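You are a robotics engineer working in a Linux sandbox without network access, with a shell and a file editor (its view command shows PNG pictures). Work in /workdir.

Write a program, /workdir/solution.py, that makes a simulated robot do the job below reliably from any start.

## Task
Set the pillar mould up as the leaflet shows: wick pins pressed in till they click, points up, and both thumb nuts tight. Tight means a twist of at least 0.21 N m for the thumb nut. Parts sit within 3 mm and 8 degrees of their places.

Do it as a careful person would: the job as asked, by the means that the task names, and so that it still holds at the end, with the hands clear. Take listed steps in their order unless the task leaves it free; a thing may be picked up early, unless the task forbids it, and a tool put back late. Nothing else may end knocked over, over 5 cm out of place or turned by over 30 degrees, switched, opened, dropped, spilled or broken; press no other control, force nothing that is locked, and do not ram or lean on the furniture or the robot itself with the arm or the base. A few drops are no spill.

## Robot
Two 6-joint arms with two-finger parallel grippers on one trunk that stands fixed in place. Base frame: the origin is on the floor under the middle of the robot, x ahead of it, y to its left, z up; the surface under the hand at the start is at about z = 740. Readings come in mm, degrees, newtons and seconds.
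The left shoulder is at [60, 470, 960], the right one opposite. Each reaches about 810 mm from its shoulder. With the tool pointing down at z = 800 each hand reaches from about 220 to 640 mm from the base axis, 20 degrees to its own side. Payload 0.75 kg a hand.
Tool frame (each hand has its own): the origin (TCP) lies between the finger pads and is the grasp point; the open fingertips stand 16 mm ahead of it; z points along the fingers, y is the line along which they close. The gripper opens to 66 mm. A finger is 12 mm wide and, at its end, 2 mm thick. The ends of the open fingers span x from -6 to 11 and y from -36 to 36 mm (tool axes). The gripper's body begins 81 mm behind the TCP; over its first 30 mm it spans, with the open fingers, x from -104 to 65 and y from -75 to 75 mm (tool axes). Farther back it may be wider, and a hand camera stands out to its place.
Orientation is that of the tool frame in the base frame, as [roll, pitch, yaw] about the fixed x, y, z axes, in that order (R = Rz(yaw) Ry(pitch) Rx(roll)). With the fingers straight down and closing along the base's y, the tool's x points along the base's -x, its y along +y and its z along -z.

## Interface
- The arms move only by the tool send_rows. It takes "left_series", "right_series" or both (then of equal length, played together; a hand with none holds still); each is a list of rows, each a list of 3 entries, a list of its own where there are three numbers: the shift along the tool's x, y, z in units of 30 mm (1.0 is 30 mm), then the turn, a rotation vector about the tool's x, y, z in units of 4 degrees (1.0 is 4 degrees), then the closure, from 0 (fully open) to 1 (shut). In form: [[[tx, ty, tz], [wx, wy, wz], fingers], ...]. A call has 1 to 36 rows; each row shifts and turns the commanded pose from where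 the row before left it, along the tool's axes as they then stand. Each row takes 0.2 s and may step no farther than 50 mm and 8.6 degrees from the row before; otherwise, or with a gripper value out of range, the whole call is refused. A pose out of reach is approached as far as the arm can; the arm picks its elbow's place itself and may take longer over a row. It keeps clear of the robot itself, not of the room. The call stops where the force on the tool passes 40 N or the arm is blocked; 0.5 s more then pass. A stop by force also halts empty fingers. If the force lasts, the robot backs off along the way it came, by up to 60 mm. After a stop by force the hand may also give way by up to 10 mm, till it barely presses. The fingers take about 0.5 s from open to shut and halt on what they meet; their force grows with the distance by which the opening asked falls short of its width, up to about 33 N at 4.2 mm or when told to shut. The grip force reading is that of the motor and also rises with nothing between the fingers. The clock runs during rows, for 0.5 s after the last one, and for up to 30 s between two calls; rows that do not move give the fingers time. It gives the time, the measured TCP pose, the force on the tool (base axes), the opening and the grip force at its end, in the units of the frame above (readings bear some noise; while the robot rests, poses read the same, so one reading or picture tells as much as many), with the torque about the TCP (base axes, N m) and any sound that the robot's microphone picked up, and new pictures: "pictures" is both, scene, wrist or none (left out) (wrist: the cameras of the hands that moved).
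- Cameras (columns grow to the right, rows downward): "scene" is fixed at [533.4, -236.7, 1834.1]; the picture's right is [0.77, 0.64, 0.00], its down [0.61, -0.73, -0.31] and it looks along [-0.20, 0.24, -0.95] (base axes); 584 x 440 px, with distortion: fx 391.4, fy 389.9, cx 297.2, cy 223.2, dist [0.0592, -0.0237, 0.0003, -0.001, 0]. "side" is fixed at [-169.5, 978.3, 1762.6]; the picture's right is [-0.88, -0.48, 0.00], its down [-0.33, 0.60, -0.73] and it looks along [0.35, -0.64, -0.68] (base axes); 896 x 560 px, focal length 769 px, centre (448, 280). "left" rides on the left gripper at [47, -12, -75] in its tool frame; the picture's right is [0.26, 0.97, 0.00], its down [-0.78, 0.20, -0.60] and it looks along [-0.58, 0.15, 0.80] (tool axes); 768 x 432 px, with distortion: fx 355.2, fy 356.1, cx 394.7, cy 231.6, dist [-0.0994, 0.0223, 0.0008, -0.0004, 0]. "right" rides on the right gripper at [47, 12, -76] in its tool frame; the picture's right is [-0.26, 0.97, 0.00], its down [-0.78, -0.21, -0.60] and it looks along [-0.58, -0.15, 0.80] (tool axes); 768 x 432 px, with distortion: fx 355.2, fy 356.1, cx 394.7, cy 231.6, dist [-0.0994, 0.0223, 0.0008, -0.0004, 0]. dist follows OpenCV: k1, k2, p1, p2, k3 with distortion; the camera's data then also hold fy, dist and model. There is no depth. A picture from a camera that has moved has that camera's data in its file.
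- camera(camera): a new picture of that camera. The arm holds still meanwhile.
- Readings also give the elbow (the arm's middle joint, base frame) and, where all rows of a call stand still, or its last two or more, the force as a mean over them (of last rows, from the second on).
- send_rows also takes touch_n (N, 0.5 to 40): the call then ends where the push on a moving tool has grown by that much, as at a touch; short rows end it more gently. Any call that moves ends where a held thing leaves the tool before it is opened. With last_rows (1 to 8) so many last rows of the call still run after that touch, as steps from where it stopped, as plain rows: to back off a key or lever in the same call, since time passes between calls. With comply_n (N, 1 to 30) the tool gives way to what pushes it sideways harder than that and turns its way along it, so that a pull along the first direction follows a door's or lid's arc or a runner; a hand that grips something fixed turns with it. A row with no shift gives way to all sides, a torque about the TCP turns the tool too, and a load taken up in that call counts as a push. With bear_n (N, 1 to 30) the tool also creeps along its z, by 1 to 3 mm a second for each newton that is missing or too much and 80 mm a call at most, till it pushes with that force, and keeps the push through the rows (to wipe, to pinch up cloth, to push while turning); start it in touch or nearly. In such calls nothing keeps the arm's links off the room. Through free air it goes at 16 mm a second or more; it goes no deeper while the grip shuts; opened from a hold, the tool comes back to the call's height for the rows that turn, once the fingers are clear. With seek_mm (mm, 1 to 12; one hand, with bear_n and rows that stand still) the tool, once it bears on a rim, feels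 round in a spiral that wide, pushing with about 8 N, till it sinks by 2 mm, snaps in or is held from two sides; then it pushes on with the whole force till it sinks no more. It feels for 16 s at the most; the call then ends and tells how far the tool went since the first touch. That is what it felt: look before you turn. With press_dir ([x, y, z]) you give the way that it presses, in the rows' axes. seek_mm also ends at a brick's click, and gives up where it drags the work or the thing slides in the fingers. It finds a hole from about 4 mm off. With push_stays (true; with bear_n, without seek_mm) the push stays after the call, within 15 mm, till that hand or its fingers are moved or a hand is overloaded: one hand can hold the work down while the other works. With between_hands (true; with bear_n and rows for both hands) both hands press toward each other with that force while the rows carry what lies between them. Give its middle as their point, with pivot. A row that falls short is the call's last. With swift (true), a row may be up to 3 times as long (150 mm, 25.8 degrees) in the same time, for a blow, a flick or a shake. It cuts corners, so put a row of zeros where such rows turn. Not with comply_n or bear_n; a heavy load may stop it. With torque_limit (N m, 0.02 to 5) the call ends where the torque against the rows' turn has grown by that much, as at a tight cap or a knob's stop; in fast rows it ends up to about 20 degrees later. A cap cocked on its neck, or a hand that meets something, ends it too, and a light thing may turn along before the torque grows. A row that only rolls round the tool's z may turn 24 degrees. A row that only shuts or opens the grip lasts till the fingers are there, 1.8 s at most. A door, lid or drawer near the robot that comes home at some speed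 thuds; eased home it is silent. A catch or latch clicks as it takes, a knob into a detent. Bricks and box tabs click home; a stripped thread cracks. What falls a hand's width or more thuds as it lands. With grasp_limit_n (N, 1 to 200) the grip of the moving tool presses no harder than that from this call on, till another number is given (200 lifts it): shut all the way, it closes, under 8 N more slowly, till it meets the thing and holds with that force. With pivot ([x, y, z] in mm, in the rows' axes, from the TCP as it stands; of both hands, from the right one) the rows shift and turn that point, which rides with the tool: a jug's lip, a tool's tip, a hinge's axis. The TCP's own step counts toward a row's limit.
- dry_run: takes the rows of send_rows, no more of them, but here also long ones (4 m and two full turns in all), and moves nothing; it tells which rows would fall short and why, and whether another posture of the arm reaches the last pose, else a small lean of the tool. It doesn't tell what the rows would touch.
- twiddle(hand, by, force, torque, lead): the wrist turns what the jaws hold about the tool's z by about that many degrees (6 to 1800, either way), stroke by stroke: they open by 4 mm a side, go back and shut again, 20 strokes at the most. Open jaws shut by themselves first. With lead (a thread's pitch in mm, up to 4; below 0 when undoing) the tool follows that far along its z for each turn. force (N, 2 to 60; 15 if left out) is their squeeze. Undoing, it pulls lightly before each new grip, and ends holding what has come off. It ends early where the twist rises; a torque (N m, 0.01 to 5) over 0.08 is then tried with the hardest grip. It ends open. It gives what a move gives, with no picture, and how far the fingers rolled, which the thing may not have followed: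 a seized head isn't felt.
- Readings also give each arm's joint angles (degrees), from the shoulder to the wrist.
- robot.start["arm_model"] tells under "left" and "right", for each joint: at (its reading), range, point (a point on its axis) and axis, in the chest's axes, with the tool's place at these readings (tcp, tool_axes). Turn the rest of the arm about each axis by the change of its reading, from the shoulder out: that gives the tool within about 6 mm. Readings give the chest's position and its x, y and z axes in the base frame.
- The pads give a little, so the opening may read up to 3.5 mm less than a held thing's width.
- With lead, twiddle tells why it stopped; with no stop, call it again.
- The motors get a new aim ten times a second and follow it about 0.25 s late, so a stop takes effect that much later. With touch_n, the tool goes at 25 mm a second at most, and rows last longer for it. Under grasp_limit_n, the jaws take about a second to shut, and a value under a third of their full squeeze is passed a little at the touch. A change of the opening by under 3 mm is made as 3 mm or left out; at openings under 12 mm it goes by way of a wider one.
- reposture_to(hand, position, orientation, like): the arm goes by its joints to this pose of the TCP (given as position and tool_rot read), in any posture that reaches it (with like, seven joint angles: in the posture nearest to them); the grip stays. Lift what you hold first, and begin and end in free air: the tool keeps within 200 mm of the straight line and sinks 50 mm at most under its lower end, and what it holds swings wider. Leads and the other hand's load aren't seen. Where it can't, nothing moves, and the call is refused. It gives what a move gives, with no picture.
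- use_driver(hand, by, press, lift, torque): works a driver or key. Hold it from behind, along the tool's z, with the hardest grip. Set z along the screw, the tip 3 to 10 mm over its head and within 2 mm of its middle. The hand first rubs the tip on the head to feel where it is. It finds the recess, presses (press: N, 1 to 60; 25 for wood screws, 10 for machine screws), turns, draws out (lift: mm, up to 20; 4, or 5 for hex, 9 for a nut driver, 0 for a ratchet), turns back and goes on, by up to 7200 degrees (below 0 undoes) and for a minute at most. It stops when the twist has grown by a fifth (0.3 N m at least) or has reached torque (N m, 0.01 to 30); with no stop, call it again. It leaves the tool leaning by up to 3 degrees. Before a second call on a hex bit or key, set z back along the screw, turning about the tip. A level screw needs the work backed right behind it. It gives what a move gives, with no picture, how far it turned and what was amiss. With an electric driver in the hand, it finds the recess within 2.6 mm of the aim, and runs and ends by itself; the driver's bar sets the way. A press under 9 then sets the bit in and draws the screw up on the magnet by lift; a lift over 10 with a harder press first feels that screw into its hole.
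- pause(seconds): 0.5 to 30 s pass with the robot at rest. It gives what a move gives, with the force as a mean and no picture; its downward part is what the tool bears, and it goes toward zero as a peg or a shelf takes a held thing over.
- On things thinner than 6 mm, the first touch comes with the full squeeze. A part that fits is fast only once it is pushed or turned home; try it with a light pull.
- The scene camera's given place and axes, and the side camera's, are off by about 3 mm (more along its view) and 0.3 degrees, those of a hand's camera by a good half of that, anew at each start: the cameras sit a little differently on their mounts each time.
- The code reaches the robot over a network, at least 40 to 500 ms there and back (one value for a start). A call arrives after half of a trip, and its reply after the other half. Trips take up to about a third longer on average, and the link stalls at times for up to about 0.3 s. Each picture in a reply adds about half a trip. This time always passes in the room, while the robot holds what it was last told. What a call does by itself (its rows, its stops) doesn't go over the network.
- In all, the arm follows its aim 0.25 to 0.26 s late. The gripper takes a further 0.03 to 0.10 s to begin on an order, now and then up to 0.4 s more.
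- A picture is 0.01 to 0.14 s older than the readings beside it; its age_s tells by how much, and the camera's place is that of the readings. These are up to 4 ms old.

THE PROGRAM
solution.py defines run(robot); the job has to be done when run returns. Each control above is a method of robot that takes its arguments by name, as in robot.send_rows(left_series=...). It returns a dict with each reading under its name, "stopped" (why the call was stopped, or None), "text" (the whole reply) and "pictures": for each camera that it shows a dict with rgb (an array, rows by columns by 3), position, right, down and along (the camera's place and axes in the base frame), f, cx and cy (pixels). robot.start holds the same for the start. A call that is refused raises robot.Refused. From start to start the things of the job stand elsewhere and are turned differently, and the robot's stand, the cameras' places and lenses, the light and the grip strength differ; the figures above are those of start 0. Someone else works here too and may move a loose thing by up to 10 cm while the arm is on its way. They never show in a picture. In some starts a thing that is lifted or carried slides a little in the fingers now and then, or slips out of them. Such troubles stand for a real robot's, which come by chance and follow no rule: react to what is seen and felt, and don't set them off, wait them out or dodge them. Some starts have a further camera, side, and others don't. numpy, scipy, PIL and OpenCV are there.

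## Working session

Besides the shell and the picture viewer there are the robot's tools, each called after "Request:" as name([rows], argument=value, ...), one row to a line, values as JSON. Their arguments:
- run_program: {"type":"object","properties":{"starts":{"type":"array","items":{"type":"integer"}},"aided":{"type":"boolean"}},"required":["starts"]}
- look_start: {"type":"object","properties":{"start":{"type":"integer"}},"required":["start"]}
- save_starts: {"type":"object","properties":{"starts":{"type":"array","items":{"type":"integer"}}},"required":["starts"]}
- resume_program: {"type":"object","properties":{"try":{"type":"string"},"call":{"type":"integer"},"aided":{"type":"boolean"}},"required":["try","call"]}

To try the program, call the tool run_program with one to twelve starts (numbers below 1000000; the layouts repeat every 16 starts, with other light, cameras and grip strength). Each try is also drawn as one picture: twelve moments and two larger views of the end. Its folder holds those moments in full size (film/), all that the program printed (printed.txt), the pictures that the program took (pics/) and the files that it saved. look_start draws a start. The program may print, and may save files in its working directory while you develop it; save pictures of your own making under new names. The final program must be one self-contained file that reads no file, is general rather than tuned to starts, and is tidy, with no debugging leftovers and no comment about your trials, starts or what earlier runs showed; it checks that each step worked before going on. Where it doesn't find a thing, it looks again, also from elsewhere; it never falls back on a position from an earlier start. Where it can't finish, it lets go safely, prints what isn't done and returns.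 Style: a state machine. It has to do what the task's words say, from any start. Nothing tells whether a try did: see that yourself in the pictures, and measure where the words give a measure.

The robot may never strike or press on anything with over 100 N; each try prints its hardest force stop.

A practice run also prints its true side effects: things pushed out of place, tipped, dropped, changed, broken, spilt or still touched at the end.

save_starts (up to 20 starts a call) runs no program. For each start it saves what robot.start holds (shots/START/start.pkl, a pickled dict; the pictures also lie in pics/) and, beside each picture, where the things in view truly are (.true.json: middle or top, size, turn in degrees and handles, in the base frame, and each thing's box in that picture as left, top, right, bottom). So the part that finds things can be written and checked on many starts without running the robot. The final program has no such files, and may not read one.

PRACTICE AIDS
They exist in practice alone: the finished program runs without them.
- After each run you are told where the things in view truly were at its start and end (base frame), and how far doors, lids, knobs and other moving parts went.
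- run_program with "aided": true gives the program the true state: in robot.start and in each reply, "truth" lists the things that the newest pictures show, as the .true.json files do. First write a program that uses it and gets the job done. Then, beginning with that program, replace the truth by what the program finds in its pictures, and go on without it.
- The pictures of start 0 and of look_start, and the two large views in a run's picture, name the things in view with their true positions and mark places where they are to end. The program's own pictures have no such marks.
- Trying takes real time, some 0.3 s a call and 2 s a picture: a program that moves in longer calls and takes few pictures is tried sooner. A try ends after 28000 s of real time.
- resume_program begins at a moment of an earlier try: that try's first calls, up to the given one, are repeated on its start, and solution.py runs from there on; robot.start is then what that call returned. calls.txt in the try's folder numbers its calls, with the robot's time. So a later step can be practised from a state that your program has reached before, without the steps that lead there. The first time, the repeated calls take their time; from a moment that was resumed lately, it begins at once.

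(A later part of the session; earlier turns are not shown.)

```bash
cd /workdir && cat src/30_arm.py
```

```text
# ---------------------------------------------------------------- one arm

DOWN = np.diag([-1.0, 1.0, -1.0])
UPPER_ARM, FOREARM, HAND = np.array([59.55, 0.0, 300.0]), 300.0, 199.7
JOINT_RANGE = np.array([[-170, 170], [-95, 68], [36, 165], [-165, 165], [8, 122], [-168, 168]])
JOINT_PLAY = np.array([0.3, 2.1, 0.8, 0.3, 0.3, 0.35])
JOINT_STIFFNESS = np.radians([130.0, 130.0, 231.0, 30.0, 70.0, 15.0])
FULL_OPENING, ARM_SPAN = 66.0, 578.0


class Trouble(Exception):
    """A step did not work."""


class Arm:
    """Drives one arm. Friction lets each joint rest anywhere in a band about its aim; the aims make up for that."""

    def __init__(self, robot, side):
        self.robot, self.side = robot, side
        self.mirror = 1 if side == "right" else -1
        self.shoulder = np.array([60.0, -470.0 * self.mirror, 960.0])
        self.offsets = np.zeros(6)
        self.sag, self.play = np.array([0, 0.5, 0, 0, 0, 0]), JOINT_PLAY.copy()
        self.closure, self.load, self.hold = 0.0, None, None
        self.read(robot.start)
        self.aim = self.joints.copy()
        self.mount = inv(self.tool) @ View(robot.start["pictures"][side]).place

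    def links(self, joints):
        """The elbow, the wrist and the tool's pose."""
        turn = rot_z(self.mirror * joints[0]) @ rot_y(joints[1])
        elbow = self.shoulder + turn @ UPPER_ARM
        turn = turn @ rot_y(joints[2])
        wrist = elbow + FOREARM * turn[:, 2]
        turn = turn @ rot_z(self.mirror * joints[3]) @ rot_y(joints[4]) @ rot_z(self.mirror * joints[5])
        return elbow, wrist, pose(wrist + HAND * turn[:, 2], turn)

    def forward(self, joints):
        return self.links(joints)[2]

    def inverse(self, tool):
        """Joint angles for a pose; the elbow comes out straight where the pose is too far."""
        wrist = tool[:3, 3] - HAND * tool[:3, 2] - self.shoulder
        upper, crank = norm(UPPER_ARM), np.arctan2(UPPER_ARM[0], UPPER_ARM[2])
        bend = np.arccos(np.clip((wrist @ wrist - upper ** 2 - FOREARM ** 2) / (2 * upper * FOREARM), -1, 1))
        lean = np.arctan2(norm(wrist[:2]), wrist[2]) - np.arctan2(FOREARM * np.sin(bend), upper + FOREARM * np.cos(bend))
        rest = (rot_z(bearing(wrist)) @ rot_y(np.degrees(lean + bend))).T @ tool[:3, :3]
        return np.array([self.mirror * bearing(wrist), np.degrees(lean - crank), np.degrees(bend + crank),
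                         self.mirror * bearing(rest[:2, 2]), np.degrees(np.arccos(np.clip(rest[2, 2], -1, 1))),
                         self.mirror * bearing((-rest[2, 0], rest[2, 1]))])

    def solve(self, tool):
        return self.inverse(tool) - self.offsets

    def reaches(self, tool, margin=0.0):
        joints = self.solve(tool)
        return bool(np.all((joints > JOINT_RANGE[:, 0] + margin * np.array([1, 1, 2, 1, 1, 1]))
                           & (joints < JOINT_RANGE[:, 1] - margin)))

    def jacobian(self, joints):
        """Shift (mm) and turn (degrees) of the tool for a degree of each joint."""
        here = self.forward(joints)
        moved = [self.forward(joints + 0.01 * step) for step in np.eye(6)]
        return np.array([np.r_[there[:3, 3] - here[:3, 3], rotvec(there[:3, :3] @ here[:3, :3].T)] for there in moved]).T / 0.01

    @property
    def tool(self):
        return self.forward(self.joints + self.offsets)

    def read(self, reply):
        turn = Rotation.from_euler("xyz", reply[self.side + "_tool_rot"], degrees=True).as_matrix()
        self.joints = self.inverse(pose(reply[self.side + "_position"], turn))
        self.opening = reply[self.side + "_gripper_width"]
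        self.twist, self.reply = reply[self.side + "_wrist_torque"][2], reply

    def send_rows(self, rows, **options):
        """Tells whether all rows were run."""
        for first in range(0, len(rows), 36):
            self.read(self.robot.send_rows(**{self.side + "_series": rows[first:first + 36]}, **options))
            stopped = self.reply["stopped"] or "out of reach" in self.reply["text"]
            if stopped:
                self.aim = self.joints.copy()
            if self.load and not self.holds(self.load.model.width):
                raise Trouble("the %s slipped out" % self.load.model.name)
            if stopped:
                return False
        return True

    def holds(self, width):
        return -min(0.7 * width, 4.5) < self.opening - width < 2.5

    def send(self, aims):
        """Runs through joint aims, a row or more for each."""
        rows, last = [], self.forward(self.aim)
        for aim in aims:
            goal = self.forward(aim)
            twist = twist_of(inv(last) @ goal)
            count = int(max(norm(twist[:3]) / 48, norm(twist[3:]) / 8.4)) + 1
            for step in range(count):
                shift = rot(-twist[3:] * step / count) @ twist[:3] / count
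                rows.append([(shift / 30).tolist(), (twist[3:] / count / 4).tolist(), self.closure])
            last = goal
        self.aim = np.array(aims[-1])
        if not self.send_rows(rows):
            raise Trouble("the %s arm was stopped" % self.side)

    def roll(self, angle, step, **options):
        """Turns the last joint alone, clockwise as seen along the fingers."""
        count = int(abs(angle) / step) + 1
        self.aim[5] += self.mirror * angle
        return self.send_rows([[[0, 0, 0], [0, 0, turn / 4], self.closure] for turn in [float(angle) / count] * count + [0]], **options)

    def follow(self, path, learn=True):
        """Moves the joints along a path, taking up each joint's play before it has to turn."""
        start = last = self.joints
        lean = np.clip(2 * (self.aim + self.sag - self.joints) / self.play, -0.6, 0.6)
        aims = []
        for joints in path:
            lean, before = np.where(np.abs(joints - last) > 0.01, np.sign(joints - last), lean), lean
            if not aims and (np.abs(lean - before) * self.play).max() > 1:
                aims.append(last - self.sag + 0.4 * lean * self.play)
            aims.append(joints - self.sag + 0.5 * lean * self.play)
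            last = joints
        self.send(aims + aims[-1:])
        if learn:
            miss = (self.joints - last) * (np.abs(lean) == 1)
            if np.abs(last - start).max() > 4:
                self.sag += miss
            else:
                self.sag += 0.5 * miss
                self.play = np.clip(self.play - 0.4 * lean * miss, 0.5 * JOINT_PLAY, 1.7 * JOINT_PLAY)

    def nudge(self, goal, point=(0, 0, 0), slack=(0.3, 0.3, 1.0, 0.6, 0.6, 0.4)):
        """A small correction of the tool's point, by those joints that are worth the risk of moving them."""
        tool, slopes = self.tool, self.jacobian(self.joints + self.offsets)
        slopes[:3] += np.cross(np.radians(slopes[3:].T), tool[:3, :3] @ point).T
        slopes /= np.array(slack)[:, None]
        error = np.r_[apply(goal, point) - apply(tool, point), rotvec(goal[:3, :3] @ tool[:3, :3].T)] / slack
        lean = self.aim + self.sag - self.joints
        options = []
        for used in itertools.product((0, 1), repeat=6):
            step = np.linalg.lstsq(slopes * used, error, rcond=None)[0] * used
            doubt = np.where(step * lean < 0, 0.05 + 0.06 * self.play, 0.04) * used
            options.append((norm(error - slopes @ step) ** 2 + norm(slopes * doubt) ** 2, step))
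        self.follow([self.joints + min(options[1:], key=lambda option: option[0])[1]])

    def glide(self, goal, step=15.0, learn=True):
        """Moves the tool along a straight line."""
        start = self.tool
        twist = twist_of(inv(start) @ goal)
        count = int(max(norm(twist[:3]) / step, norm(twist[3:]) / 6)) + 1
        self.follow([self.solve(start @ from_twist(twist * (k + 1) / count)) for k in range(count)], learn)

    def settle(self, goal, point=(0, 0, 0), across=0.6, along=1.5, tries=8):
        """Nudges the tool's point to within so many mm of its goal, sideways and in height."""
        for _ in range(tries):
            miss = apply(goal, point) - apply(self.tool, point)
            if norm(miss[:2]) < across and abs(miss[2]) < along and norm(twist_of(inv(goal) @ self.tool)[3:]) < 1:
                return True
            self.nudge(goal, point, (across / 2, across / 2, along / 2, 0.5, 0.5, 0.4))
        return False

    def swung(self, tool, point, height):
        """The pose that the tool gets when the shoulder alone brings its point to this height."""
        joints = self.inverse(tool)
        for _ in range(3):
            spot = apply(self.forward(joints), point)
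            joints[1] += np.degrees((spot[2] - height) / norm((spot - self.shoulder)[:2]))
        return self.forward(joints)

    def line_up(self, goal, point, across=0.3, turn=0.6):
        """Nudges the tool till a swing of the shoulder alone, which has no side play, takes its point to goal."""
        for _ in range(10):
            above = self.swung(goal, point, apply(self.tool, point)[2])
            lean, twist = np.split(np.abs(twist_of(inv(above) @ self.tool)[3:]), [2])
            if norm(apply(above, point) - apply(self.tool, point)) < across and norm(lean) < 0.8 and twist < turn:
                break
            self.nudge(above, point, (across / 2, across / 2, 2, 0.5, 0.5, turn / 2))

    def press(self, goal, force):
        """Pushes down on what the tool rests on, and keeps the tool over goal."""
        joints = self.solve(at_height(goal, self.tool[2, 3]))
        slopes = self.jacobian(joints)
        torque = -force * np.degrees(slopes[2]) / 1000
        lean = np.clip(np.linalg.solve(slopes, [0, 0, -20, 0, 0, 0]), -1, 1) * (force > 0)
        aim = joints - self.sag + 0.5 * lean * self.play + torque / JOINT_STIFFNESS
        self.send([(self.aim + aim) / 2, aim, aim])

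    def grip(self, opening):
        self.closure, self.load = float(np.clip(1 - opening / FULL_OPENING, 0, 1)), None
        self.send([self.aim] * 2)

    def look(self):
        """A picture of the hand's camera, with the camera's corrected place."""
        view = View(self.robot.camera(camera=self.side)["pictures"][self.side])
        view.place = self.tool @ self.mount
        return view
```

```bash
cd /workdir && cat src/40_room.py src/50_calibrate.py src/55_plan.py
```

```text
# ---------------------------------------------------------------- the things on the table, and ways between them

class Thing:
    """A thing that stands on the table or rides on a carrier."""

    def __init__(self, model, seat, carrier=None):
        self.model = model
        self.put(seat, carrier)

    def put(self, seat, carrier=None):
        self.seat, self.carrier = seat, carrier
        self.foot = TABLE + seat[2, 3] if carrier else seat[2, 3]

    @property
    def place(self):
        return self.carrier.place @ self.seat if self.carrier else self.seat

    @place.setter
    def place(self, place):
        self.seat = inv(self.carrier.place) @ place if self.carrier else place

    @property
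    def position(self):
        return self.place[:3, 3]


def gap(a_b, solids_a, cloud_b, solids_b):
    """Distance between two groups of solids, with b's edges given as points."""
    cloud, corners = apply(a_b, cloud_b), apply(inv(a_b), np.vstack([solid.corners for solid in solids_a]))
    return min([solid.distance(cloud).min() for solid in solids_a] + [solid.distance(corners).min() for solid in solids_b])


def pointing(yaw, tilt=0.0):
    """Tool axes: the fingers point down, and by tilt towards the heading yaw, away from the camera's side."""
    return rot_z(yaw) @ rot_y(-tilt) @ DOWN


class Room:
    """What is known about the things, and moves of an arm that keep clear of them."""

    def __init__(self):
        self.things, self.bounds = [], None

    def note_bounds(self):
        """The table is known to be there wherever things stand."""
        corners = np.vstack([apply(thing.place, thing.model.solids[0].corners)[:, :2] for thing in self.things])
        self.bounds = np.array([corners.min(0), corners.max(0)])

    def spare(self, part):
        return [thing for thing in self.of(part) if not (thing.carrier and thing.carrier.model is BASE)]

    def clearance(self, arm, tool, jaws, ignore=(), load=None, table=True):
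        """Distance of the forearm, the gripper and a load (model, pose in the tool) from everything else."""
        elbow, wrist, _ = arm.links(arm.inverse(tool))
        forearm = np.linspace(elbow, wrist, 5)
        groups = [(tool, jaws + GRIPPER, 260.0)]
        if load:
            groups.append((tool @ load[1], load[0].solids, load[0].radius + 30))
        least = 100.0
        for place, solids, radius in groups:
            least = min(least, *(apply(place, solid.corners)[:, 2].min() - TABLE for solid in (solids if table else GRIPPER)))
            for thing in self.things:
                if thing not in ignore and norm(thing.position - place[:3, 3]) < radius + thing.model.radius:
                    least = min(least, gap(inv(place) @ thing.place, solids, thing.model.cloud, thing.model.solids))
                    if thing.model is LEAFLET:
                        least = min(least, thing.model.solids[0].distance(apply(inv(thing.place), forearm)).min() - 45)
        return least

    def routes(self, arm, goal):
        """Ever wider ways to goal, as lists of joint angles."""
        def above(tool, height, back):
            inward = unit((arm.shoulder - tool[:3, 3]) * (1, 1, 0))
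            tool = pose(inward * back) @ raised(tool, max(height - tool[2, 3], 0))
            for _ in range(20):
                if arm.solve(tool)[2] < JOINT_RANGE[2, 0]:
                    tool = pose(inward * 8) @ tool
            return arm.solve(tool)

        low = min(arm.tool[2, 3], goal[2, 3])
        if norm(goal[:2, 3] - arm.tool[:2, 3]) < 30:
            yield [arm.joints, arm.solve(goal)]
        else:
            low = max(low, TABLE + POST_TOP + 15 + max(16, arm.load.model.grip if arm.load else 0))
        for back, height in itertools.product((0, 70, 140), np.arange(low, max(1100, low + 50), 40)):
            yield [arm.joints, above(arm.tool, height, back), above(goal, height, back), arm.solve(goal)]

    def travel(self, arm, goal, margin=18.0):
        jaws, load = fingers(arm.opening), arm.load and (arm.load.model, arm.hold)
        ends = np.array([arm.tool[:3, 3], goal[:3, 3]])
        best, best_path = margin / 3, None
        for route in self.routes(arm, goal):
            path = np.vstack([np.linspace(a, b, int(np.abs((b - a) / (1.5, 1.5, 2, 3, 3, 3.5)).max()) + 2)[1:]
                              for a, b in zip(route, route[1:])])
            least = margin
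            for joints in path[np.argsort(np.arange(len(path)) % 5, kind="stable")]:
                tool = arm.forward(joints + arm.offsets)
                allowance = max(0.0, margin - 0.3 * np.linalg.norm(ends - tool[:3, 3], axis=1).min())
                least = min(least, self.clearance(arm, tool, jaws, [arm.load], load) + allowance)
                if least <= best:
                    break
            if least > best:
                best, best_path = least, path
            if best >= margin:
                break
        if best_path is None:
            raise Trouble("no clear way for the %s arm" % arm.side)
        arm.follow(list(best_path[::-1][::2][::-1]))

    def covers(self, view, arm, target):
        """Every solid that may hide the target in this view, with its pose in the camera's frame."""
        cam_room = inv(view.place)
        found = [(inv(arm.mount), solid) for solid in fingers(arm.opening)] if arm else []
        for thing in self.things:
            place = inv(arm.mount) @ arm.hold if arm and thing is arm.load else cam_room @ thing.place
            found += [(None if thing is target else place, solid) for solid in thing.model.solids]
        return found

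    def sight(self, view, arm, thing, radius=10.0, turns=(0,), slack=(6, 6, 1.5, 0.3, 0.3, 4), pivot=np.eye(4)):
        """Finds a standing thing near its known place, and notes where it is."""
        cam_room, known, marks = inv(view.place), thing.place, thing.model.marks
        if radius:
            prior = cam_room @ at_height(levelled(known), thing.foot)
            thing.place = view.place @ sweep(view, prior, marks, self.covers(view, arm, thing), radius, turns,
                                             2.0 if radius < 15 else 3.0, pivot)
        start = cam_room @ thing.place
        fit = fit_outline(view, start, marks, self.covers(view, arm, thing), start, slack, (7, 4, 2.5, 2.5))
        thing.place = view.place @ fit.pose if fit.good() else known
        return fit

    def of(self, *models):
        return [thing for thing in self.things if thing.model in models]


# ---------------------------------------------------------------- calibration

OFFSET_SPREAD = np.array([1.0, 0.5, 0.5, 3.0, 2.0, 4.0])


def fit_mount(view, mount):
    """The camera's pose in the tool, corrected so that the open fingers stand where the picture shows them."""
    cam_tool, parts = inv(mount), fingers(FULL_OPENING)
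    start = sweep(view, cam_tool, parts[:2], [(cam_tool, part) for part in parts[2:]], 7)
    return fit_outline(view, start, parts[:2], [(start, part) for part in parts[2:]], cam_tool,
                       (3, 3, 3, 0.01, 0.01, 0.01), (20, 12, 7, 4, 2.5))


def solve_offsets(arm, sightings, rough):
    """Joint offsets that make all sightings (joints, fit) of a thing agree, and that thing's place."""
    floor = np.diag([0.4, 0.4, 0.4, 0.1, 0.1, 0.1]) ** 2
    weights = [np.linalg.cholesky(np.linalg.inv(fit.spread + floor)).T for _, fit in sightings]

    def place(values):
        return rough @ pose(values[6:9], rot_z(values[9]))

    def misses(values):
        seen = [arm.forward(joints + values[:6]) @ arm.mount @ fit.pose for joints, fit in sightings]
        return np.concatenate([weight @ twist_of(inv(one) @ place(values)) for weight, one in zip(weights, seen)]
                              + [values / np.r_[OFFSET_SPREAD, 5, 5, 1.5, 1.5]])

    values = least_squares(misses, np.r_[arm.offsets, np.zeros(4)], loss="soft_l1", f_scale=2).x
    return values[:6], place(values)


# ---------------------------------------------------------------- where the base has to stand

TRAIL = 250.0
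MAP_CORNER, MAP_CELL, MAP_SIZE = np.array([0.0, -800.0]), 4.0, (250, 400)
FOOTPRINT = np.vstack([box(np.linspace(-145, 145, 11), (-45, 45), [0]), box((-145, 145), (-15, 15), [0])])[:, :2]


class Site:
    """A place on the base that takes a part or, with no part given, where a nut is to be tightened."""

    def __init__(self, part, x, z):
        self.part, self.seat, self.done = part, pose((x, 0, z)), False


def leaflet_steps():
    return [[Site(PIN, x, PLATE_TOP) for x in SEAT_X.values()],
            [Site(TUBES[kind], x, PLATE_TOP) for kind, x in SEAT_X.items()],
            [Site(BAR, 0, SHOULDER)],
            [Site(WASHER, x, SHOULDER + BAR.height) for x in POST_X],
            [Site(NUT, x, NUT_START) for x in POST_X],
            [Site(None, x, NUT_START) for x in POST_X]]


def spots(stands, points):
    """Where points (x, y) of the base lie, for each of its stands (x, y, yaw)."""
    turned = np.exp(1j * np.radians(stands[:, 2:])) * (np.asarray(points) @ (1, 1j))
    return stands[:, None, :2] + np.stack([turned.real, turned.imag], -1)


def stand_pose(stand):
    return pose((stand[0], stand[1], TABLE), rot_z(stand[2]))


def within_reach(arm, points, height, tilt=0.0, askew=0.0, spare=0.0):
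    """Which points (x, y) the tool gets to, when it leans by tilt along a line askew to the arm."""
    distance, back = np.linalg.norm(points - arm.shoulder[:2], axis=-1), HAND * np.sin(np.radians(tilt))
    rise = height + HAND * np.cos(np.radians(tilt)) - arm.shoulder[2]
    return distance ** 2 + back ** 2 - 2 * distance * back * np.abs(np.cos(np.radians(askew))) + rise ** 2 < (ARM_SPAN - spare) ** 2


class FloorMap:
    """Distance from the given things and from the bounds of the room's things, for points of the table."""

    def __init__(self, room, things):
        cells = np.indices(MAP_SIZE).reshape(2, -1).T * MAP_CELL + MAP_CORNER
        space = np.minimum(cells - room.bounds[0], room.bounds[1] - cells).min(1) + 15
        for thing in things:
            outline = Shape(np.vstack([thing.model.solids[0].corners * (1, 1, 0) + (0, 0, z) for z in (-500, 500)]))
            space = np.minimum(space, outline.distance(apply(inv(levelled(thing.place)), np.c_[cells, np.full(len(cells), TABLE)])))
        self.space = space.reshape(MAP_SIZE)

    def __call__(self, points):
        index = np.clip(((points - MAP_CORNER) / MAP_CELL + 0.5).astype(int), 0, np.array(MAP_SIZE) - 1)
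        return self.space[index[..., 0], index[..., 1]]


def beside_base(stands, points):
    """Distance from the base's plate, of a point for each stand or of many points for one stand."""
    local = ((points[..., :2] - stands[:, :2]) @ (1, 1j)) * np.exp(-1j * np.radians(stands[:, 2]))
    return np.hypot(np.maximum(np.abs(local.real) - 145, 0), np.maximum(np.abs(local.imag) - 45, 0))


def pulled(stands, post, direction, length):
    """Stands after a straight pull at a post, in a direction from its outward axis. The base trails behind."""
    outward = stands[:, 2] + 90 - 90 * np.sign(post)
    rest = 2 * np.degrees(np.arctan(np.tan(np.radians(direction) / 2) * np.exp(-length / TRAIL)))
    first, along, last = (np.exp(1j * np.radians(outward + angle)) for angle in (0, direction, direction - rest))
    shift = np.abs(post) * (first - last) + length * along
    return stands + np.c_[shift.real, shift.imag, np.broadcast_to(direction - rest, len(stands))]


class StandPlanner:
    """Searches for pulls at the posts that bring the open sites into reach of the arms that serve them."""

    def __init__(self, room, arms, steps):
        self.room, self.arms, self.steps = room, arms, steps
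        base = room.of(BASE)[0]
        self.start = np.array([[*base.position[:2], yaw_of(base.place)]])
        self.floor = FloorMap(room, room.of(BLOCK, BOARD, LEAFLET))
        self.loose = [thing for thing in room.things if isinstance(thing.model, Part) and not thing.carrier]

    def ease(self, stands, site, spare=0.0):
        """How well a site can be served at each stand: 0 if not at all, 1 with an upright tool."""
        part = site.part or NUT
        points = spots(stands, [site.seat[:2, 3]])[:, 0]
        height = TABLE + site.seat[2, 3] + part.hover + part.grip
        sources = np.array([thing.position[:2] for thing in self.room.spare(part)]).reshape(-1, 2)
        ease = np.zeros(len(stands))
        for arm in self.arms:
            handy = not site.part or np.all((sources[:, 1] * arm.mirror < 0) | within_reach(arm, sources, TABLE + 120))
            away = points - arm.shoulder[:2]
            askew = np.degrees(np.arctan2(away[:, 1], away[:, 0])) - stands[:, 2] if part is BAR else 0
            for tilt in np.arange(0, part.tilt + 1 if site.part else 1, 5):
                worth = (1 - tilt / 100) * (1 if handy else 0 if part is PIN else 0.4)
                ease = np.maximum(ease, worth * within_reach(arm, points, height, tilt, askew, spare))
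        return ease

    def worth(self, stands, spare):
        total, open_way = np.zeros(len(stands)), np.ones(len(stands), bool)
        for step in self.steps:
            eases = np.array([self.ease(stands, site, spare) for site in step])
            total += open_way * eases.sum(0)
            open_way &= eases.all(0)
        return total

    def headroom(self, stands, post):
        """Distance of a post from the leaflet, at the height of the gripper's body."""
        points = np.c_[spots(stands, [(post, 0)])[:, 0], np.full(len(stands), TABLE + 170)]
        return np.min([leaflet.model.solids[0].distance(apply(inv(leaflet.place), points)) for leaflet in self.room.of(LEAFLET)], axis=0)

    def graspable(self, stands, post):
        points = spots(stands, [(post, 0)])[:, 0]
        return np.array([within_reach(arm, points, TABLE + POST_TOP + 35, 35) for arm in self.arms]).T & (self.headroom(stands, post) > 70)[:, None]

    def grazed(self, stands):
        """A bit for each loose thing that is in the base's way."""
        bits = np.zeros(len(stands), int)
        for number, thing in enumerate(self.loose):
            needed = min(0.6 * thing.model.width + 18, beside_base(self.start, thing.position)[0] - 3)
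            bits |= (beside_base(stands, thing.position) < needed) << number
        return bits

    def spread(self, stands, grazed):
        """Every stand after one more pull, as rows of x, y, yaw, grazed things, parent, post, direction, length."""
        margin, found = min(15, self.floor(spots(self.start, FOOTPRINT)).min() - 4), [np.zeros((0, 8))]
        for post in POST_X:
            parents, directions = (grid.ravel() for grid in np.meshgrid(np.arange(len(stands)), np.arange(-120, 121, 15)))
            hands, bits = self.graspable(stands, post)[parents], grazed[parents]
            for length in range(15, 250, 15):
                alive = hands.any(1)
                parents, directions, hands, bits = parents[alive], directions[alive], hands[alive], bits[alive]
                after = pulled(stands[parents], post, directions, length)
                hands &= self.graspable(after, post) & (self.floor(spots(after, FOOTPRINT)).min(1) > margin)[:, None]
                bits |= self.grazed(after)
                found.append(np.c_[after, bits, parents, np.full(len(bits), post), directions, np.full(len(bits), length)][hands.any(1)])
        return np.vstack(found)

    def search(self, depth=4, beam=2500):
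        """The best pulls (post, direction, length), and the loose things that stand in their way."""
        stands, grazed, costs, plans = self.start, np.zeros(1, int), np.zeros(1), [[]]
        best, limit = (self.worth(stands, 0)[0], [], 0), sum(len(step) for step in self.steps)
        tolls = np.array([0.5 * bin(bits).count("1") for bits in range(1 << len(self.loose))])
        for _ in range(depth):
            rows = self.spread(stands, grazed) if limit - costs.min() - 0.3 > best[0] else []
            if not len(rows):
                break
            cost = costs[rows[:, 4].astype(int)] + 0.3 + rows[:, 7] / 2000 + 0.1 * (rows[:, 6] / 120) ** 4
            cost += 0.1 * np.clip(1 - self.floor(spots(rows[:, :3], FOOTPRINT)).min(1) / 35, 0, 1)
            burden = cost + tolls[rows[:, 3].astype(int)]
            score = (self.worth(rows[:, :3], 4) + self.worth(rows[:, :3], 14)) / 2 - burden
            order = np.argsort(-score)
            cells = np.c_[rows[order, :2] // 15, rows[order, 2] % 360 // 8] @ (1, 200, 40000)
            keep = order[np.sort(np.unique(cells, return_index=True)[1])]
            keep = np.r_[keep[:beam // 2], keep[beam // 2::2 * len(keep) // beam + 1]]
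            plans = [plans[int(row[4])] + [tuple(row[5:])] for row in rows[keep]]
            stands, grazed, costs = rows[keep, :3], rows[keep, 3].astype(int), cost[keep]
            if score[keep[0]] > best[0]:
                best = (score[keep[0]], plans[0], grazed[0])
        return best[1], [thing for number, thing in enumerate(self.loose) if best[2] >> number & 1]

    def track(self, pulls):
        """The stands that the base passes through."""
        stands = self.start
        for post, direction, length in pulls:
            stands = np.vstack([stands] + [pulled(stands[-1:], post, direction, part) for part in np.linspace(0, length, 12)[1:]])
        return stands
```

```bash
cd /workdir && cat src/60_skills.py src/80_job.py
```

```text
# ---------------------------------------------------------------- picking, placing, pulling and tightening

TILTS = (0, 5, 10, 15, 20, 25, 30, 35, 40, 45)
LOOK_HEIGHT, TIGHT = 45.0, 0.42


def rest_pose(arm, swing=0.0):
    return pose(arm.shoulder + 175 * heading(swing * arm.mirror) + (0, 0, 100), pointing(swing * arm.mirror))


def pinch(height, yaw, tilt):
    """The tool's pose when the middle of its pads is at this height on the z axis."""
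    axes = pointing(yaw, tilt)
    return pose(np.array([0, 0, height]) - axes @ (2, 0, 8), axes)


def jaw_gap(width):
    return min(width + 22, FULL_OPENING)


class Move:
    """How an arm carries a thing. The tool's poses in the thing's frame: before the grip, after it, and at the goal."""

    def __init__(self, arm, thing, take, held, leave):
        self.arm, self.thing, self.take, self.held = arm, thing, take, held
        self.spin = leave @ inv(held)


class Hands:
    """What the two arms can do with the things in the room."""

    def __init__(self, robot):
        self.robot, self.room = robot, Room()
        self.arms = self.left, self.right = Arm(robot, "left"), Arm(robot, "right")

    def park(self, arm):
        if norm(arm.tool[:3, 3] - rest_pose(arm)[:3, 3]) > 60:
            self.room.travel(arm, rest_pose(arm))

    def travel(self, arm, goal):
        self.park(self.left if arm is self.right else self.right)
        self.room.travel(arm, goal)

    def nearest_arms(self, point):
        return sorted(self.arms, key=lambda arm: norm(point[:2] - arm.shoulder[:2]))

    def best_yaw(self, arm, thing, place, tilt, opening, lift, skew=0.0):
        """The tool's best yaw for holding the thing at place, clear of the others and in reach up to lift, or None."""
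        options, jaws, part = [], fingers(opening), thing.model
        for yaw in np.arange(30 if part is TUBES["hexagonal"] else 0, 360, part.period):
            tool = place @ pinch(part.grip - 8, yaw + skew, tilt)
            if arm.reaches(tool, 2) and arm.reaches(raised(tool, lift), 1.5):
                space = min(self.room.clearance(arm, raised(tool, up), jaws, [thing], table=False) for up in (0, lift / 2, lift))
                if space > (1 if part is not WASHER else -4):
                    options.append((60 / np.clip(space, 1, 20) + (arm.solve(tool)[5] / 70) ** 2, yaw))
        return min(options)[1] if options else None

    def takes(self, arm, thing, tilts):
        """Ways to take a thing, as (yaw, tilt, skew), the most upright first. A tube turns by skew as the jaws shut."""
        skews = {90: (0, 10, -10, 20, -20), 60: (0, 8, -8)}.get(thing.model.period, (0,))
        for tilt in tilts:
            for skew in skews if tilt > 40 else (0,):
                yaw = self.best_yaw(arm, thing, levelled(thing.place), tilt, jaw_gap(thing.model.width), LOOK_HEIGHT, skew)
                if yaw is not None:
                    yield yaw, tilt, skew
                    break

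    def plan(self, arm, thing, takes, goal, lift):
        """The first of the takes that also lets the arm bring the thing down to goal from lift above it, or None."""
        height = thing.model.grip - 8
        for yaw, tilt, skew in takes:
            last = self.best_yaw(arm, thing, goal, tilt, thing.model.width + 10, lift)
            if last is not None:
                return Move(arm, thing, pinch(height, yaw + skew, tilt), pinch(height, yaw, tilt), pinch(height, last, tilt))
        return None

    def sight(self, arm, thing, view=None, **how):
        """Finds a thing near its known place with the hand's camera."""
        view = view or arm.look()
        if thing.model is PIN:
            covers, prior = self.room.covers(view, arm, thing), inv(view.place) @ thing.place
            start = sweep(view, prior, PIN.marks, covers, 4, pixels=2.0)
            fit = fit_outline(view, start, PIN.marks, covers, prior, (1.5, 1.5, 1, 2, 2, 0.01), (9, 6, 4, 2.5), pose((0, 0, 26)))
            if fit.good():
                thing.place = view.place @ fit.pose
        else:
            fit = self.room.sight(view, arm, thing, **how)
        if not fit.good():
            raise Trouble("the %s is not where it was" % thing.model.name)

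    def check_hold(self, arm, view):
        """Finds how the load sits between the fingers, where it may have slid or swung."""
        covers, marks = self.room.covers(view, arm, arm.load), arm.load.model.marks
        if arm.load.model is PIN:
            covers, marks = [], PIN_ENDS[1:]
        prior, pads = inv(arm.mount) @ arm.hold, inv(arm.hold) @ pose((2, 0, 10), rot((90, 0, 0)))
        starts = [prior] + [sweep(view, prior, marks, covers, radius, turns, pixels, pads)
                            for radius, turns, pixels in ((3, (0,), 2.0), (14, (0,), 3.0), (14, range(-12, 13, 3), 3.0))]
        fits = [fit_outline(view, start, marks, covers, start, (1.5, 1.5, 0.3, 0.2, 0.2, 0.1 if arm.load.model is PIN else 2), (6, 4, 2.5, 2.5), pads) for start in starts]
        fit = max(fits, key=lambda fit: fit.share - 0.03 * fits.index(fit))
        if fit.good(0.5, 15):
            arm.hold = arm.mount @ fit.pose
        return fit

    def pick(self, move):
        arm, thing, part = move.arm, move.thing, move.thing.model
        arm.grip(FULL_OPENING)
        self.travel(arm, raised(levelled(thing.place) @ move.take, LOOK_HEIGHT))
        view = arm.look()
        if part is PIN:
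            self.sight(arm, thing.carrier, view)
        self.sight(arm, thing, view)
        arm.closure = 1 - jaw_gap(part.width) / FULL_OPENING
        above = raised(levelled(thing.place) @ move.take, 28)
        arm.glide(above, 8)
        arm.settle(above, across=1.5, along=3)
        self.sight(arm, thing)
        arm.glide(raised(thing.place @ move.take, 3), 6)
        arm.settle(thing.place @ move.take, across=0.8, along=1.0)
        arm.grip(0)
        if not arm.holds(part.width):
            raise Trouble("the fingers missed the %s" % part.name)
        arm.load = thing
        arm.hold = from_twist(twist_of(inv(arm.tool) @ thing.place @ move.take) * (1, 0, 1, 0, 1, 0)) @ inv(move.held)
        arm.glide(pose(thing.place[:3, 2] * part.lift) @ arm.tool, 5)

    def let_go(self, arm, rise):
        width = arm.load.model.width
        arm.press(arm.tool, 0)
        arm.grip(width + 10)
        arm.glide(raised(arm.tool, rise), 8)

    def set_down(self, arm, spot):
        thing = arm.load
        self.travel(arm, raised(spot, 35) @ inv(arm.hold))
        self.check_hold(arm, arm.look())
        goal = spot @ inv(arm.hold)
        arm.glide(raised(goal, 8), 6)
        arm.settle(raised(goal, 8), across=3, along=2)
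        arm.glide(raised(goal, 2 if thing.model is WASHER else 0), 2, False)
        arm.press(goal, 1)
        thing.put(at_height(levelled(arm.tool @ arm.hold), TABLE))
        self.let_go(arm, 35)
        self.sight(arm, thing)

    def enter(self, arm, door):
        """Brings the load's foot to door and on through it to its seat. Tells whether it got there."""
        part, foot, goal = arm.load.model, arm.hold[:3, 3], door @ inv(arm.hold)
        arm.glide(arm.swung(goal, foot, door[2, 3] + 7), 3)
        arm.line_up(goal, foot, part.leeway / 3, 0.2 if part is BAR else 0.8)
        arm.follow([arm.solve(arm.swung(arm.tool, foot, door[2, 3] + height)) for height in (2, 0, -1.5)], False)
        arm.glide(raised(goal, -4 if part is PIN else -7), 2, False)
        if part is PIN:
            return arm.tool[2, 3] < goal[2, 3] and self.click(arm, goal)
        if arm.tool[2, 3] > goal[2, 3] - 3.5:
            return False
        home = at_height(arm.tool, goal[2, 3] - part.entry)
        arm.glide(raised(home, 2.5 if part is WASHER else 0.5), 3, False)
        return arm.tool[2, 3] < home[2, 3] + 6

    def click(self, arm, door):
        """Presses a pin home. It is pressed hard only once it is in its bore, where it cannot swing away."""
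        over = arm.tool
        for force in (1, 2, 4, 6, 8, 10):
            arm.press(over, force)
            if "heard" in arm.reply["text"]:
                return True
            if not -20 < arm.tool[2, 3] - door[2, 3] < -2:
                break
        return False

    def fit(self, arm, base, seat):
        """Sets the load on its seat on the base."""
        part = arm.load.model
        self.travel(arm, raised(levelled(base.place) @ seat, part.hover) @ inv(arm.hold))
        for offset in ((0, 0), (0, 0), (1, 0), (-1, 0), (0, 0), (0, 1), (0, -1), (2, 0), (-2, 0)):
            view = arm.look()
            self.check_hold(arm, view)
            self.sight(arm, base, view)
            shift, hold = pose(rot_z(yaw_of(arm.tool)) @ (*offset, 0) * part.leeway), arm.hold
            if norm((arm.tool @ hold - base.place @ seat)[:2, 3]) > 8:
                arm.glide(raised(base.place @ seat, part.hover) @ inv(hold), 6)
            arm.glide(raised(shift @ base.place @ seat, part.entry + 16) @ inv(hold), 6)
            view = arm.look()
            self.check_hold(arm, view)
            if norm(arm.hold[:3, 3] - hold[:3, 3]) < 1.5:
                arm.hold = hold
            self.room.sight(view, arm, base, radius=0, slack=(0.7, 0.7, 0.3, 0.05, 0.05, 0.2))
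            if self.enter(arm, raised(shift @ base.place @ seat, part.entry)):
                arm.load.put(seat, base)
                self.let_go(arm, max(POST_TOP - seat[2, 3] - part.grip + 25, 30))
                return
            arm.glide(at_height(arm.tool @ arm.hold, TABLE + seat[2, 3] + part.hover) @ inv(arm.hold), 5)
        raise Trouble("the %s would not go on" % part.name)

    def pull(self, base, post, direction, length):
        """Slides the base by one of its posts."""
        def path(height, yaw, tilt):
            start = np.array([[*base.position[:2], yaw_of(base.place)]])
            return [stand_pose(pulled(start, post, direction, part)[0]) @ pose((post, 0, 0)) @ pinch(height, yaw, tilt)
                    for part in np.linspace(0, length + 3, int(length / 7) + 2)]

        nuts = [nut for nut in self.room.of(NUT) if nut.carrier is base and abs(nut.seat[0, 3] - post) < 10]
        handles = [(nuts[0].seat[2, 3] + 9, NUT.width)] if nuts else [(78, 17.8), (129, 8)]
        options = []
        for arm, (height, width), tilt, yaw in itertools.product(self.arms, handles, (0, 15, 30, 45), range(0, 360, 20)):
            tools, rise = path(height, yaw, tilt), POST_TOP + 25 - height
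            checks = [raised(tools[0], rise), raised(tools[-1], rise), tools[0], tools[len(tools) // 2], tools[-1]]
            if all(arm.reaches(tool, 2) for tool in checks) and np.ptp([arm.solve(tool)[5] for tool in checks]) < 150:
                jaws, riders = fingers(width + 18), [thing for thing in self.room.things if base in (thing, thing.carrier)]
                space = min(self.room.clearance(arm, tools[0], jaws, [base] + nuts),
                            *(self.room.clearance(arm, tool, jaws, riders) - 10 for tool in checks))
                if space > 2:
                    cost = tilt / 15 + height / 30 + (arm.solve(checks[3])[5] / 70) ** 2 + 10 / min(space, 10)
                    options.append((cost, arm, width, rise, (height, yaw, tilt)))
        if not options:
            return False
        _, arm, width, rise, grasp = min(options, key=lambda option: option[0])
        arm.grip(FULL_OPENING)
        self.travel(arm, raised(path(*grasp)[0], rise))
        self.sight(arm, base)
        tools = path(*grasp)
        arm.grip(width + 18)
        arm.settle(raised(tools[0], rise), across=2.5, along=5)
        arm.glide(raised(tools[0], 2), 8)
        arm.settle(tools[0], across=1.2, along=2)
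        arm.grip(0)
        for first in range(1, len(tools), 6):
            if not arm.holds(width) or norm(arm.tool[:3, 3] - tools[first - 1][:3, 3]) > 16:
                break
            arm.follow([arm.solve(tool) for tool in tools[first:first + 6]], False)
        arm.press(arm.tool, 0)
        base.place = at_height(levelled(arm.tool @ inv(tools[0]) @ base.place), TABLE)
        arm.grip(width + 18)
        arm.glide(raised(arm.tool, rise), 8)
        arm.grip(FULL_OPENING)
        self.sight(arm, base, radius=12, turns=range(-12, 13, 2), pivot=pose((post, 0, 0)))
        return True

    def free_roll(self, arm, nut):
        """The longest run of tool poses round a nut that is in reach and clear, in the clockwise order."""
        tools = [levelled(nut.place) @ pose((0, 0, NUT.grip), pointing(yaw)) for yaw in range(0, 360, 10)]
        tools.sort(key=lambda tool: arm.mirror * arm.solve(tool)[5])
        riders = [thing for thing in self.room.things if nut.carrier in (thing, thing.carrier)]
        runs = itertools.groupby(tools, lambda tool: arm.reaches(raised(tool, 30), 1.5) and abs(arm.solve(tool)[5]) < 158
                                 and self.room.clearance(arm, tool, [], riders) > 20)
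        return max([list(run) for clear, run in runs if clear], key=len, default=[])

    def tighten(self, arm, nut):
        """Screws a nut down, stroke by stroke, till the wrist bears the twist that is wanted."""
        tools = self.free_roll(arm, nut)
        stroke, axes = 10.0 * (len(tools) - 1), tools[0][:3, :3]
        arm.grip(FULL_OPENING)
        self.travel(arm, raised(tools[0], 30))
        view = arm.look()
        self.room.sight(view, arm, nut.carrier)
        self.sight(arm, nut, view)
        arm.grip(NUT.width + 14)
        goal = pose(nut.position + (0, 0, NUT.grip + 1), axes)
        arm.glide(raised(goal, 3), 6)
        arm.settle(goal)
        first = arm.joints[5]
        for _ in range(int(3600 / stroke)):
            arm.grip(0)
            if not arm.holds(NUT.width):
                raise Trouble("the fingers missed the thumb nut")
            arm.press(arm.tool, 1)
            free = arm.roll(stroke - 20, 10, torque_limit=0.15)
            twists = [arm.twist]
            while (not free or twists[0] > 0.15) and min(twists[-2:]) < TIGHT and arm.mirror * (arm.joints[5] - first) < stroke:
                arm.roll(2, 1.1)
                twists.append(arm.twist)
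            arm.press(arm.tool, 0)
            arm.grip(NUT.width + 14)
            if len(twists) > 1 and min(twists[-2:]) >= TIGHT:
                arm.glide(raised(arm.tool, 35), 8)
                nut.put(at_height(nut.seat, NUT_HOME), nut.carrier)
                return
            arm.roll(arm.mirror * (first - arm.joints[5]), 23)
        raise Trouble("the thumb nut did not get tight")

    def calibrate(self, arm, base):
        """Looks at the base from several sides, to learn how far the arm's readings are off."""
        target, goals = base.position + (0, 0, 30), []
        for swing, tilts in ((0, (15, 30, 45)), (-40, (-10, 5, 20, 35)), (-85, (15, 0, 30)), (40, (20, 5, 35)), (85, (-10, 5, 20))):
            for share, tilt, distance in itertools.product((1, 0.8, 0.6, 0.4, 0.2), tilts, (300, 360, 430)):
                axes = pointing(bearing(target - arm.shoulder) + swing * share, tilt)
                goal = pose(target - axes @ (unit((-0.4, -0.11 * arm.mirror, 0.9)) * distance + arm.mount[:3, 3]), axes)
                if arm.reaches(goal, 3) and self.room.clearance(arm, goal, fingers(FULL_OPENING)) > 45:
                    goals.append(goal)
                    break
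        mounts, sightings, rough = [], [], base.place
        for goal in goals:
            self.travel(arm, goal)
            view = arm.look()
            mounts += [fit.pose for fit in [fit_mount(view, arm.mount)] if fit.good()]
            if mounts:
                arm.mount = inv(pose(np.median(mounts, axis=0)[:3, 3], mounts[0][:3, :3]))
            covers, prior = self.room.covers(view, arm, base), inv(arm.tool @ arm.mount) @ base.place
            start = sweep(view, prior, BASE.marks[:3], covers, *((15, (0,)) if sightings else (60, (0, -5, 5))))
            fit = fit_outline(view, start, BASE.marks, covers, prior, (30, 30, 10, 3, 3, 5), (20, 12, 7, 4, 2.5))
            if fit.good(0.75, 100):
                sightings.append((arm.joints, fit))
                arm.offsets, base.place = solve_offsets(arm, sightings, rough)
        return len(sightings) >= 3


# ---------------------------------------------------------------- the job

class State(enum.Enum):
    SURVEY, CALIBRATE, CHOOSE, PULL, PICK, FIT, SET_DOWN, TIGHTEN, RECOVER, FINISH, DONE = range(11)


class Job:
    """The state machine. Each state is a method of the same name that returns the next state."""

    def __init__(self, robot):
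        self.robot, self.hands, self.steps = robot, Hands(robot), leaflet_steps()
        self.room, self.base = self.hands.room, None
        self.site = self.move = self.spot = self.next_pull = None
        self.choices_left, self.troubles_left = 60, 12

    def run(self):
        state = State.SURVEY
        while state is not State.DONE:
            try:
                state = getattr(self, state.name.lower())()
            except (Trouble, self.robot.Refused) as trouble:
                print("%s: %s" % (state.name.lower(), trouble))
                self.troubles_left -= 1
                state = State.DONE if state is State.FINISH else State.RECOVER if self.troubles_left > 0 else State.FINISH

    def calibrate(self):
        for arm in self.hands.arms:
            if not self.hands.calibrate(arm, self.base):
                raise Trouble("the %s camera did not find the base" % arm.side)
        return State.CHOOSE

    def open_steps(self):
        """The open sites of the steps that are done at one stand of the base."""
        steps = [[site for site in step if not site.done] for step in self.steps]
        return list(filter(None, steps[:2])) or list(filter(None, steps[2:]))

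    def choose(self):
        steps = self.open_steps()
        self.choices_left -= 1
        if not steps or self.choices_left < 0:
            return State.FINISH
        planner = StandPlanner(self.room, self.hands.arms, steps)
        pulls, in_the_way = planner.search()
        track = planner.track(pulls)
        if in_the_way:
            return self.relay(in_the_way, track)
        if pulls:
            self.next_pull = pulls[0]
            return State.PULL
        sites = [site for site in steps[0] if planner.ease(track, site)[0]] or steps[0]
        if not sites[0].part:
            self.site = sites[0]
            return State.TIGHTEN
        for tilt, self.site in itertools.product(TILTS, sites):
            goal = self.base.place @ self.site.seat
            for thing, arm in itertools.product(self.room.spare(self.site.part), self.hands.arms):
                if tilt <= thing.model.tilt + 15:
                    self.move = self.hands.plan(arm, thing, self.hands.takes(arm, thing, [tilt]), goal, thing.model.hover)
                    if self.move:
                        return State.PICK
        return self.relay([thing for site in sites for thing in self.room.spare(site.part) if thing.model is not PIN], track)

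    def relay(self, things, track):
        """Plans to set one of the things down, off the base's track and handy for the arm that is to fit it."""
        self.site = None
        for thing in things:
            part = thing.model
            site = next(site for step in self.steps for site in step if site.part is part and not site.done)
            fitter = self.hands.nearest_arms(spots(track[-1:], [site.seat[:2, 3]])[0, 0])[0]
            floor = FloorMap(self.room, [other for other in self.room.things if not other.carrier and other is not thing])
            stands = box(np.arange(200, 700, 20), np.arange(-600, 601, 20), np.arange(0, part.period, 30))
            outline = spots(stands, part.cloud[::len(part.cloud) // 24, :2])
            space = np.min([floor(outline).min(1)] + [beside_base(stand[None], outline).min(1) for stand in track], axis=0)
            score = np.minimum(space, 60) - np.linalg.norm(stands[:, :2] - thing.position[:2], axis=1) / 15
            usable = (space > 18) & within_reach(fitter, stands[:, :2], TABLE + 130, spare=15)
            takes = {arm: list(self.hands.takes(arm, thing, (0, 10, 20, 30, 40, 50, 60, 70)))[:4] for arm in self.hands.arms}
            for stand in stands[usable][np.argsort(-score[usable])][:150]:
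                for arm in self.hands.nearest_arms(thing.position):
                    self.spot, self.move = stand_pose(stand), self.hands.plan(arm, thing, takes[arm], stand_pose(stand), 35)
                    if self.move and self.hands.best_yaw(fitter, thing, self.spot, 0, FULL_OPENING, LOOK_HEIGHT) is not None:
                        return State.PICK
        raise Trouble("no way to go on was found")

    def pull(self):
        post, direction, length = self.next_pull
        if not any(self.hands.pull(self.base, post, direction, length * share) for share in (1, 0.7, 0.4)):
            raise Trouble("the base's post is out of reach")
        return State.CHOOSE

    def pick(self):
        self.hands.pick(self.move)
        return State.FIT if self.site else State.SET_DOWN

    def fit(self):
        self.hands.fit(self.move.arm, self.base, self.site.seat @ self.move.spin)
        self.site.done = True
        return State.CHOOSE

    def set_down(self):
        self.hands.set_down(self.move.arm, self.spot @ self.move.spin)
        return State.CHOOSE

    def tighten(self):
        nut = min((nut for nut in self.room.of(NUT) if nut.carrier is self.base), key=lambda nut: norm(nut.seat[:3, 3] - self.site.seat[:3, 3]))
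        arms = [arm for arm in self.hands.nearest_arms(nut.position) if len(self.hands.free_roll(arm, nut)) > 8]
        if not arms:
            raise Trouble("no hand can turn the thumb nut")
        self.hands.tighten(arms[0], nut)
        self.site.done = True
        return State.CHOOSE

    def recover(self):
        return State.FINISH

    def finish(self):
        left = [site.part.name if site.part else "tightening" for step in self.steps for site in step if not site.done]
        print("Not done: " + ", ".join(left) if left else "The mould is set up.")
        for arm in self.hands.arms:
            self.hands.park(arm)
        return State.DONE


def run(robot):
    Job(robot).run()
```

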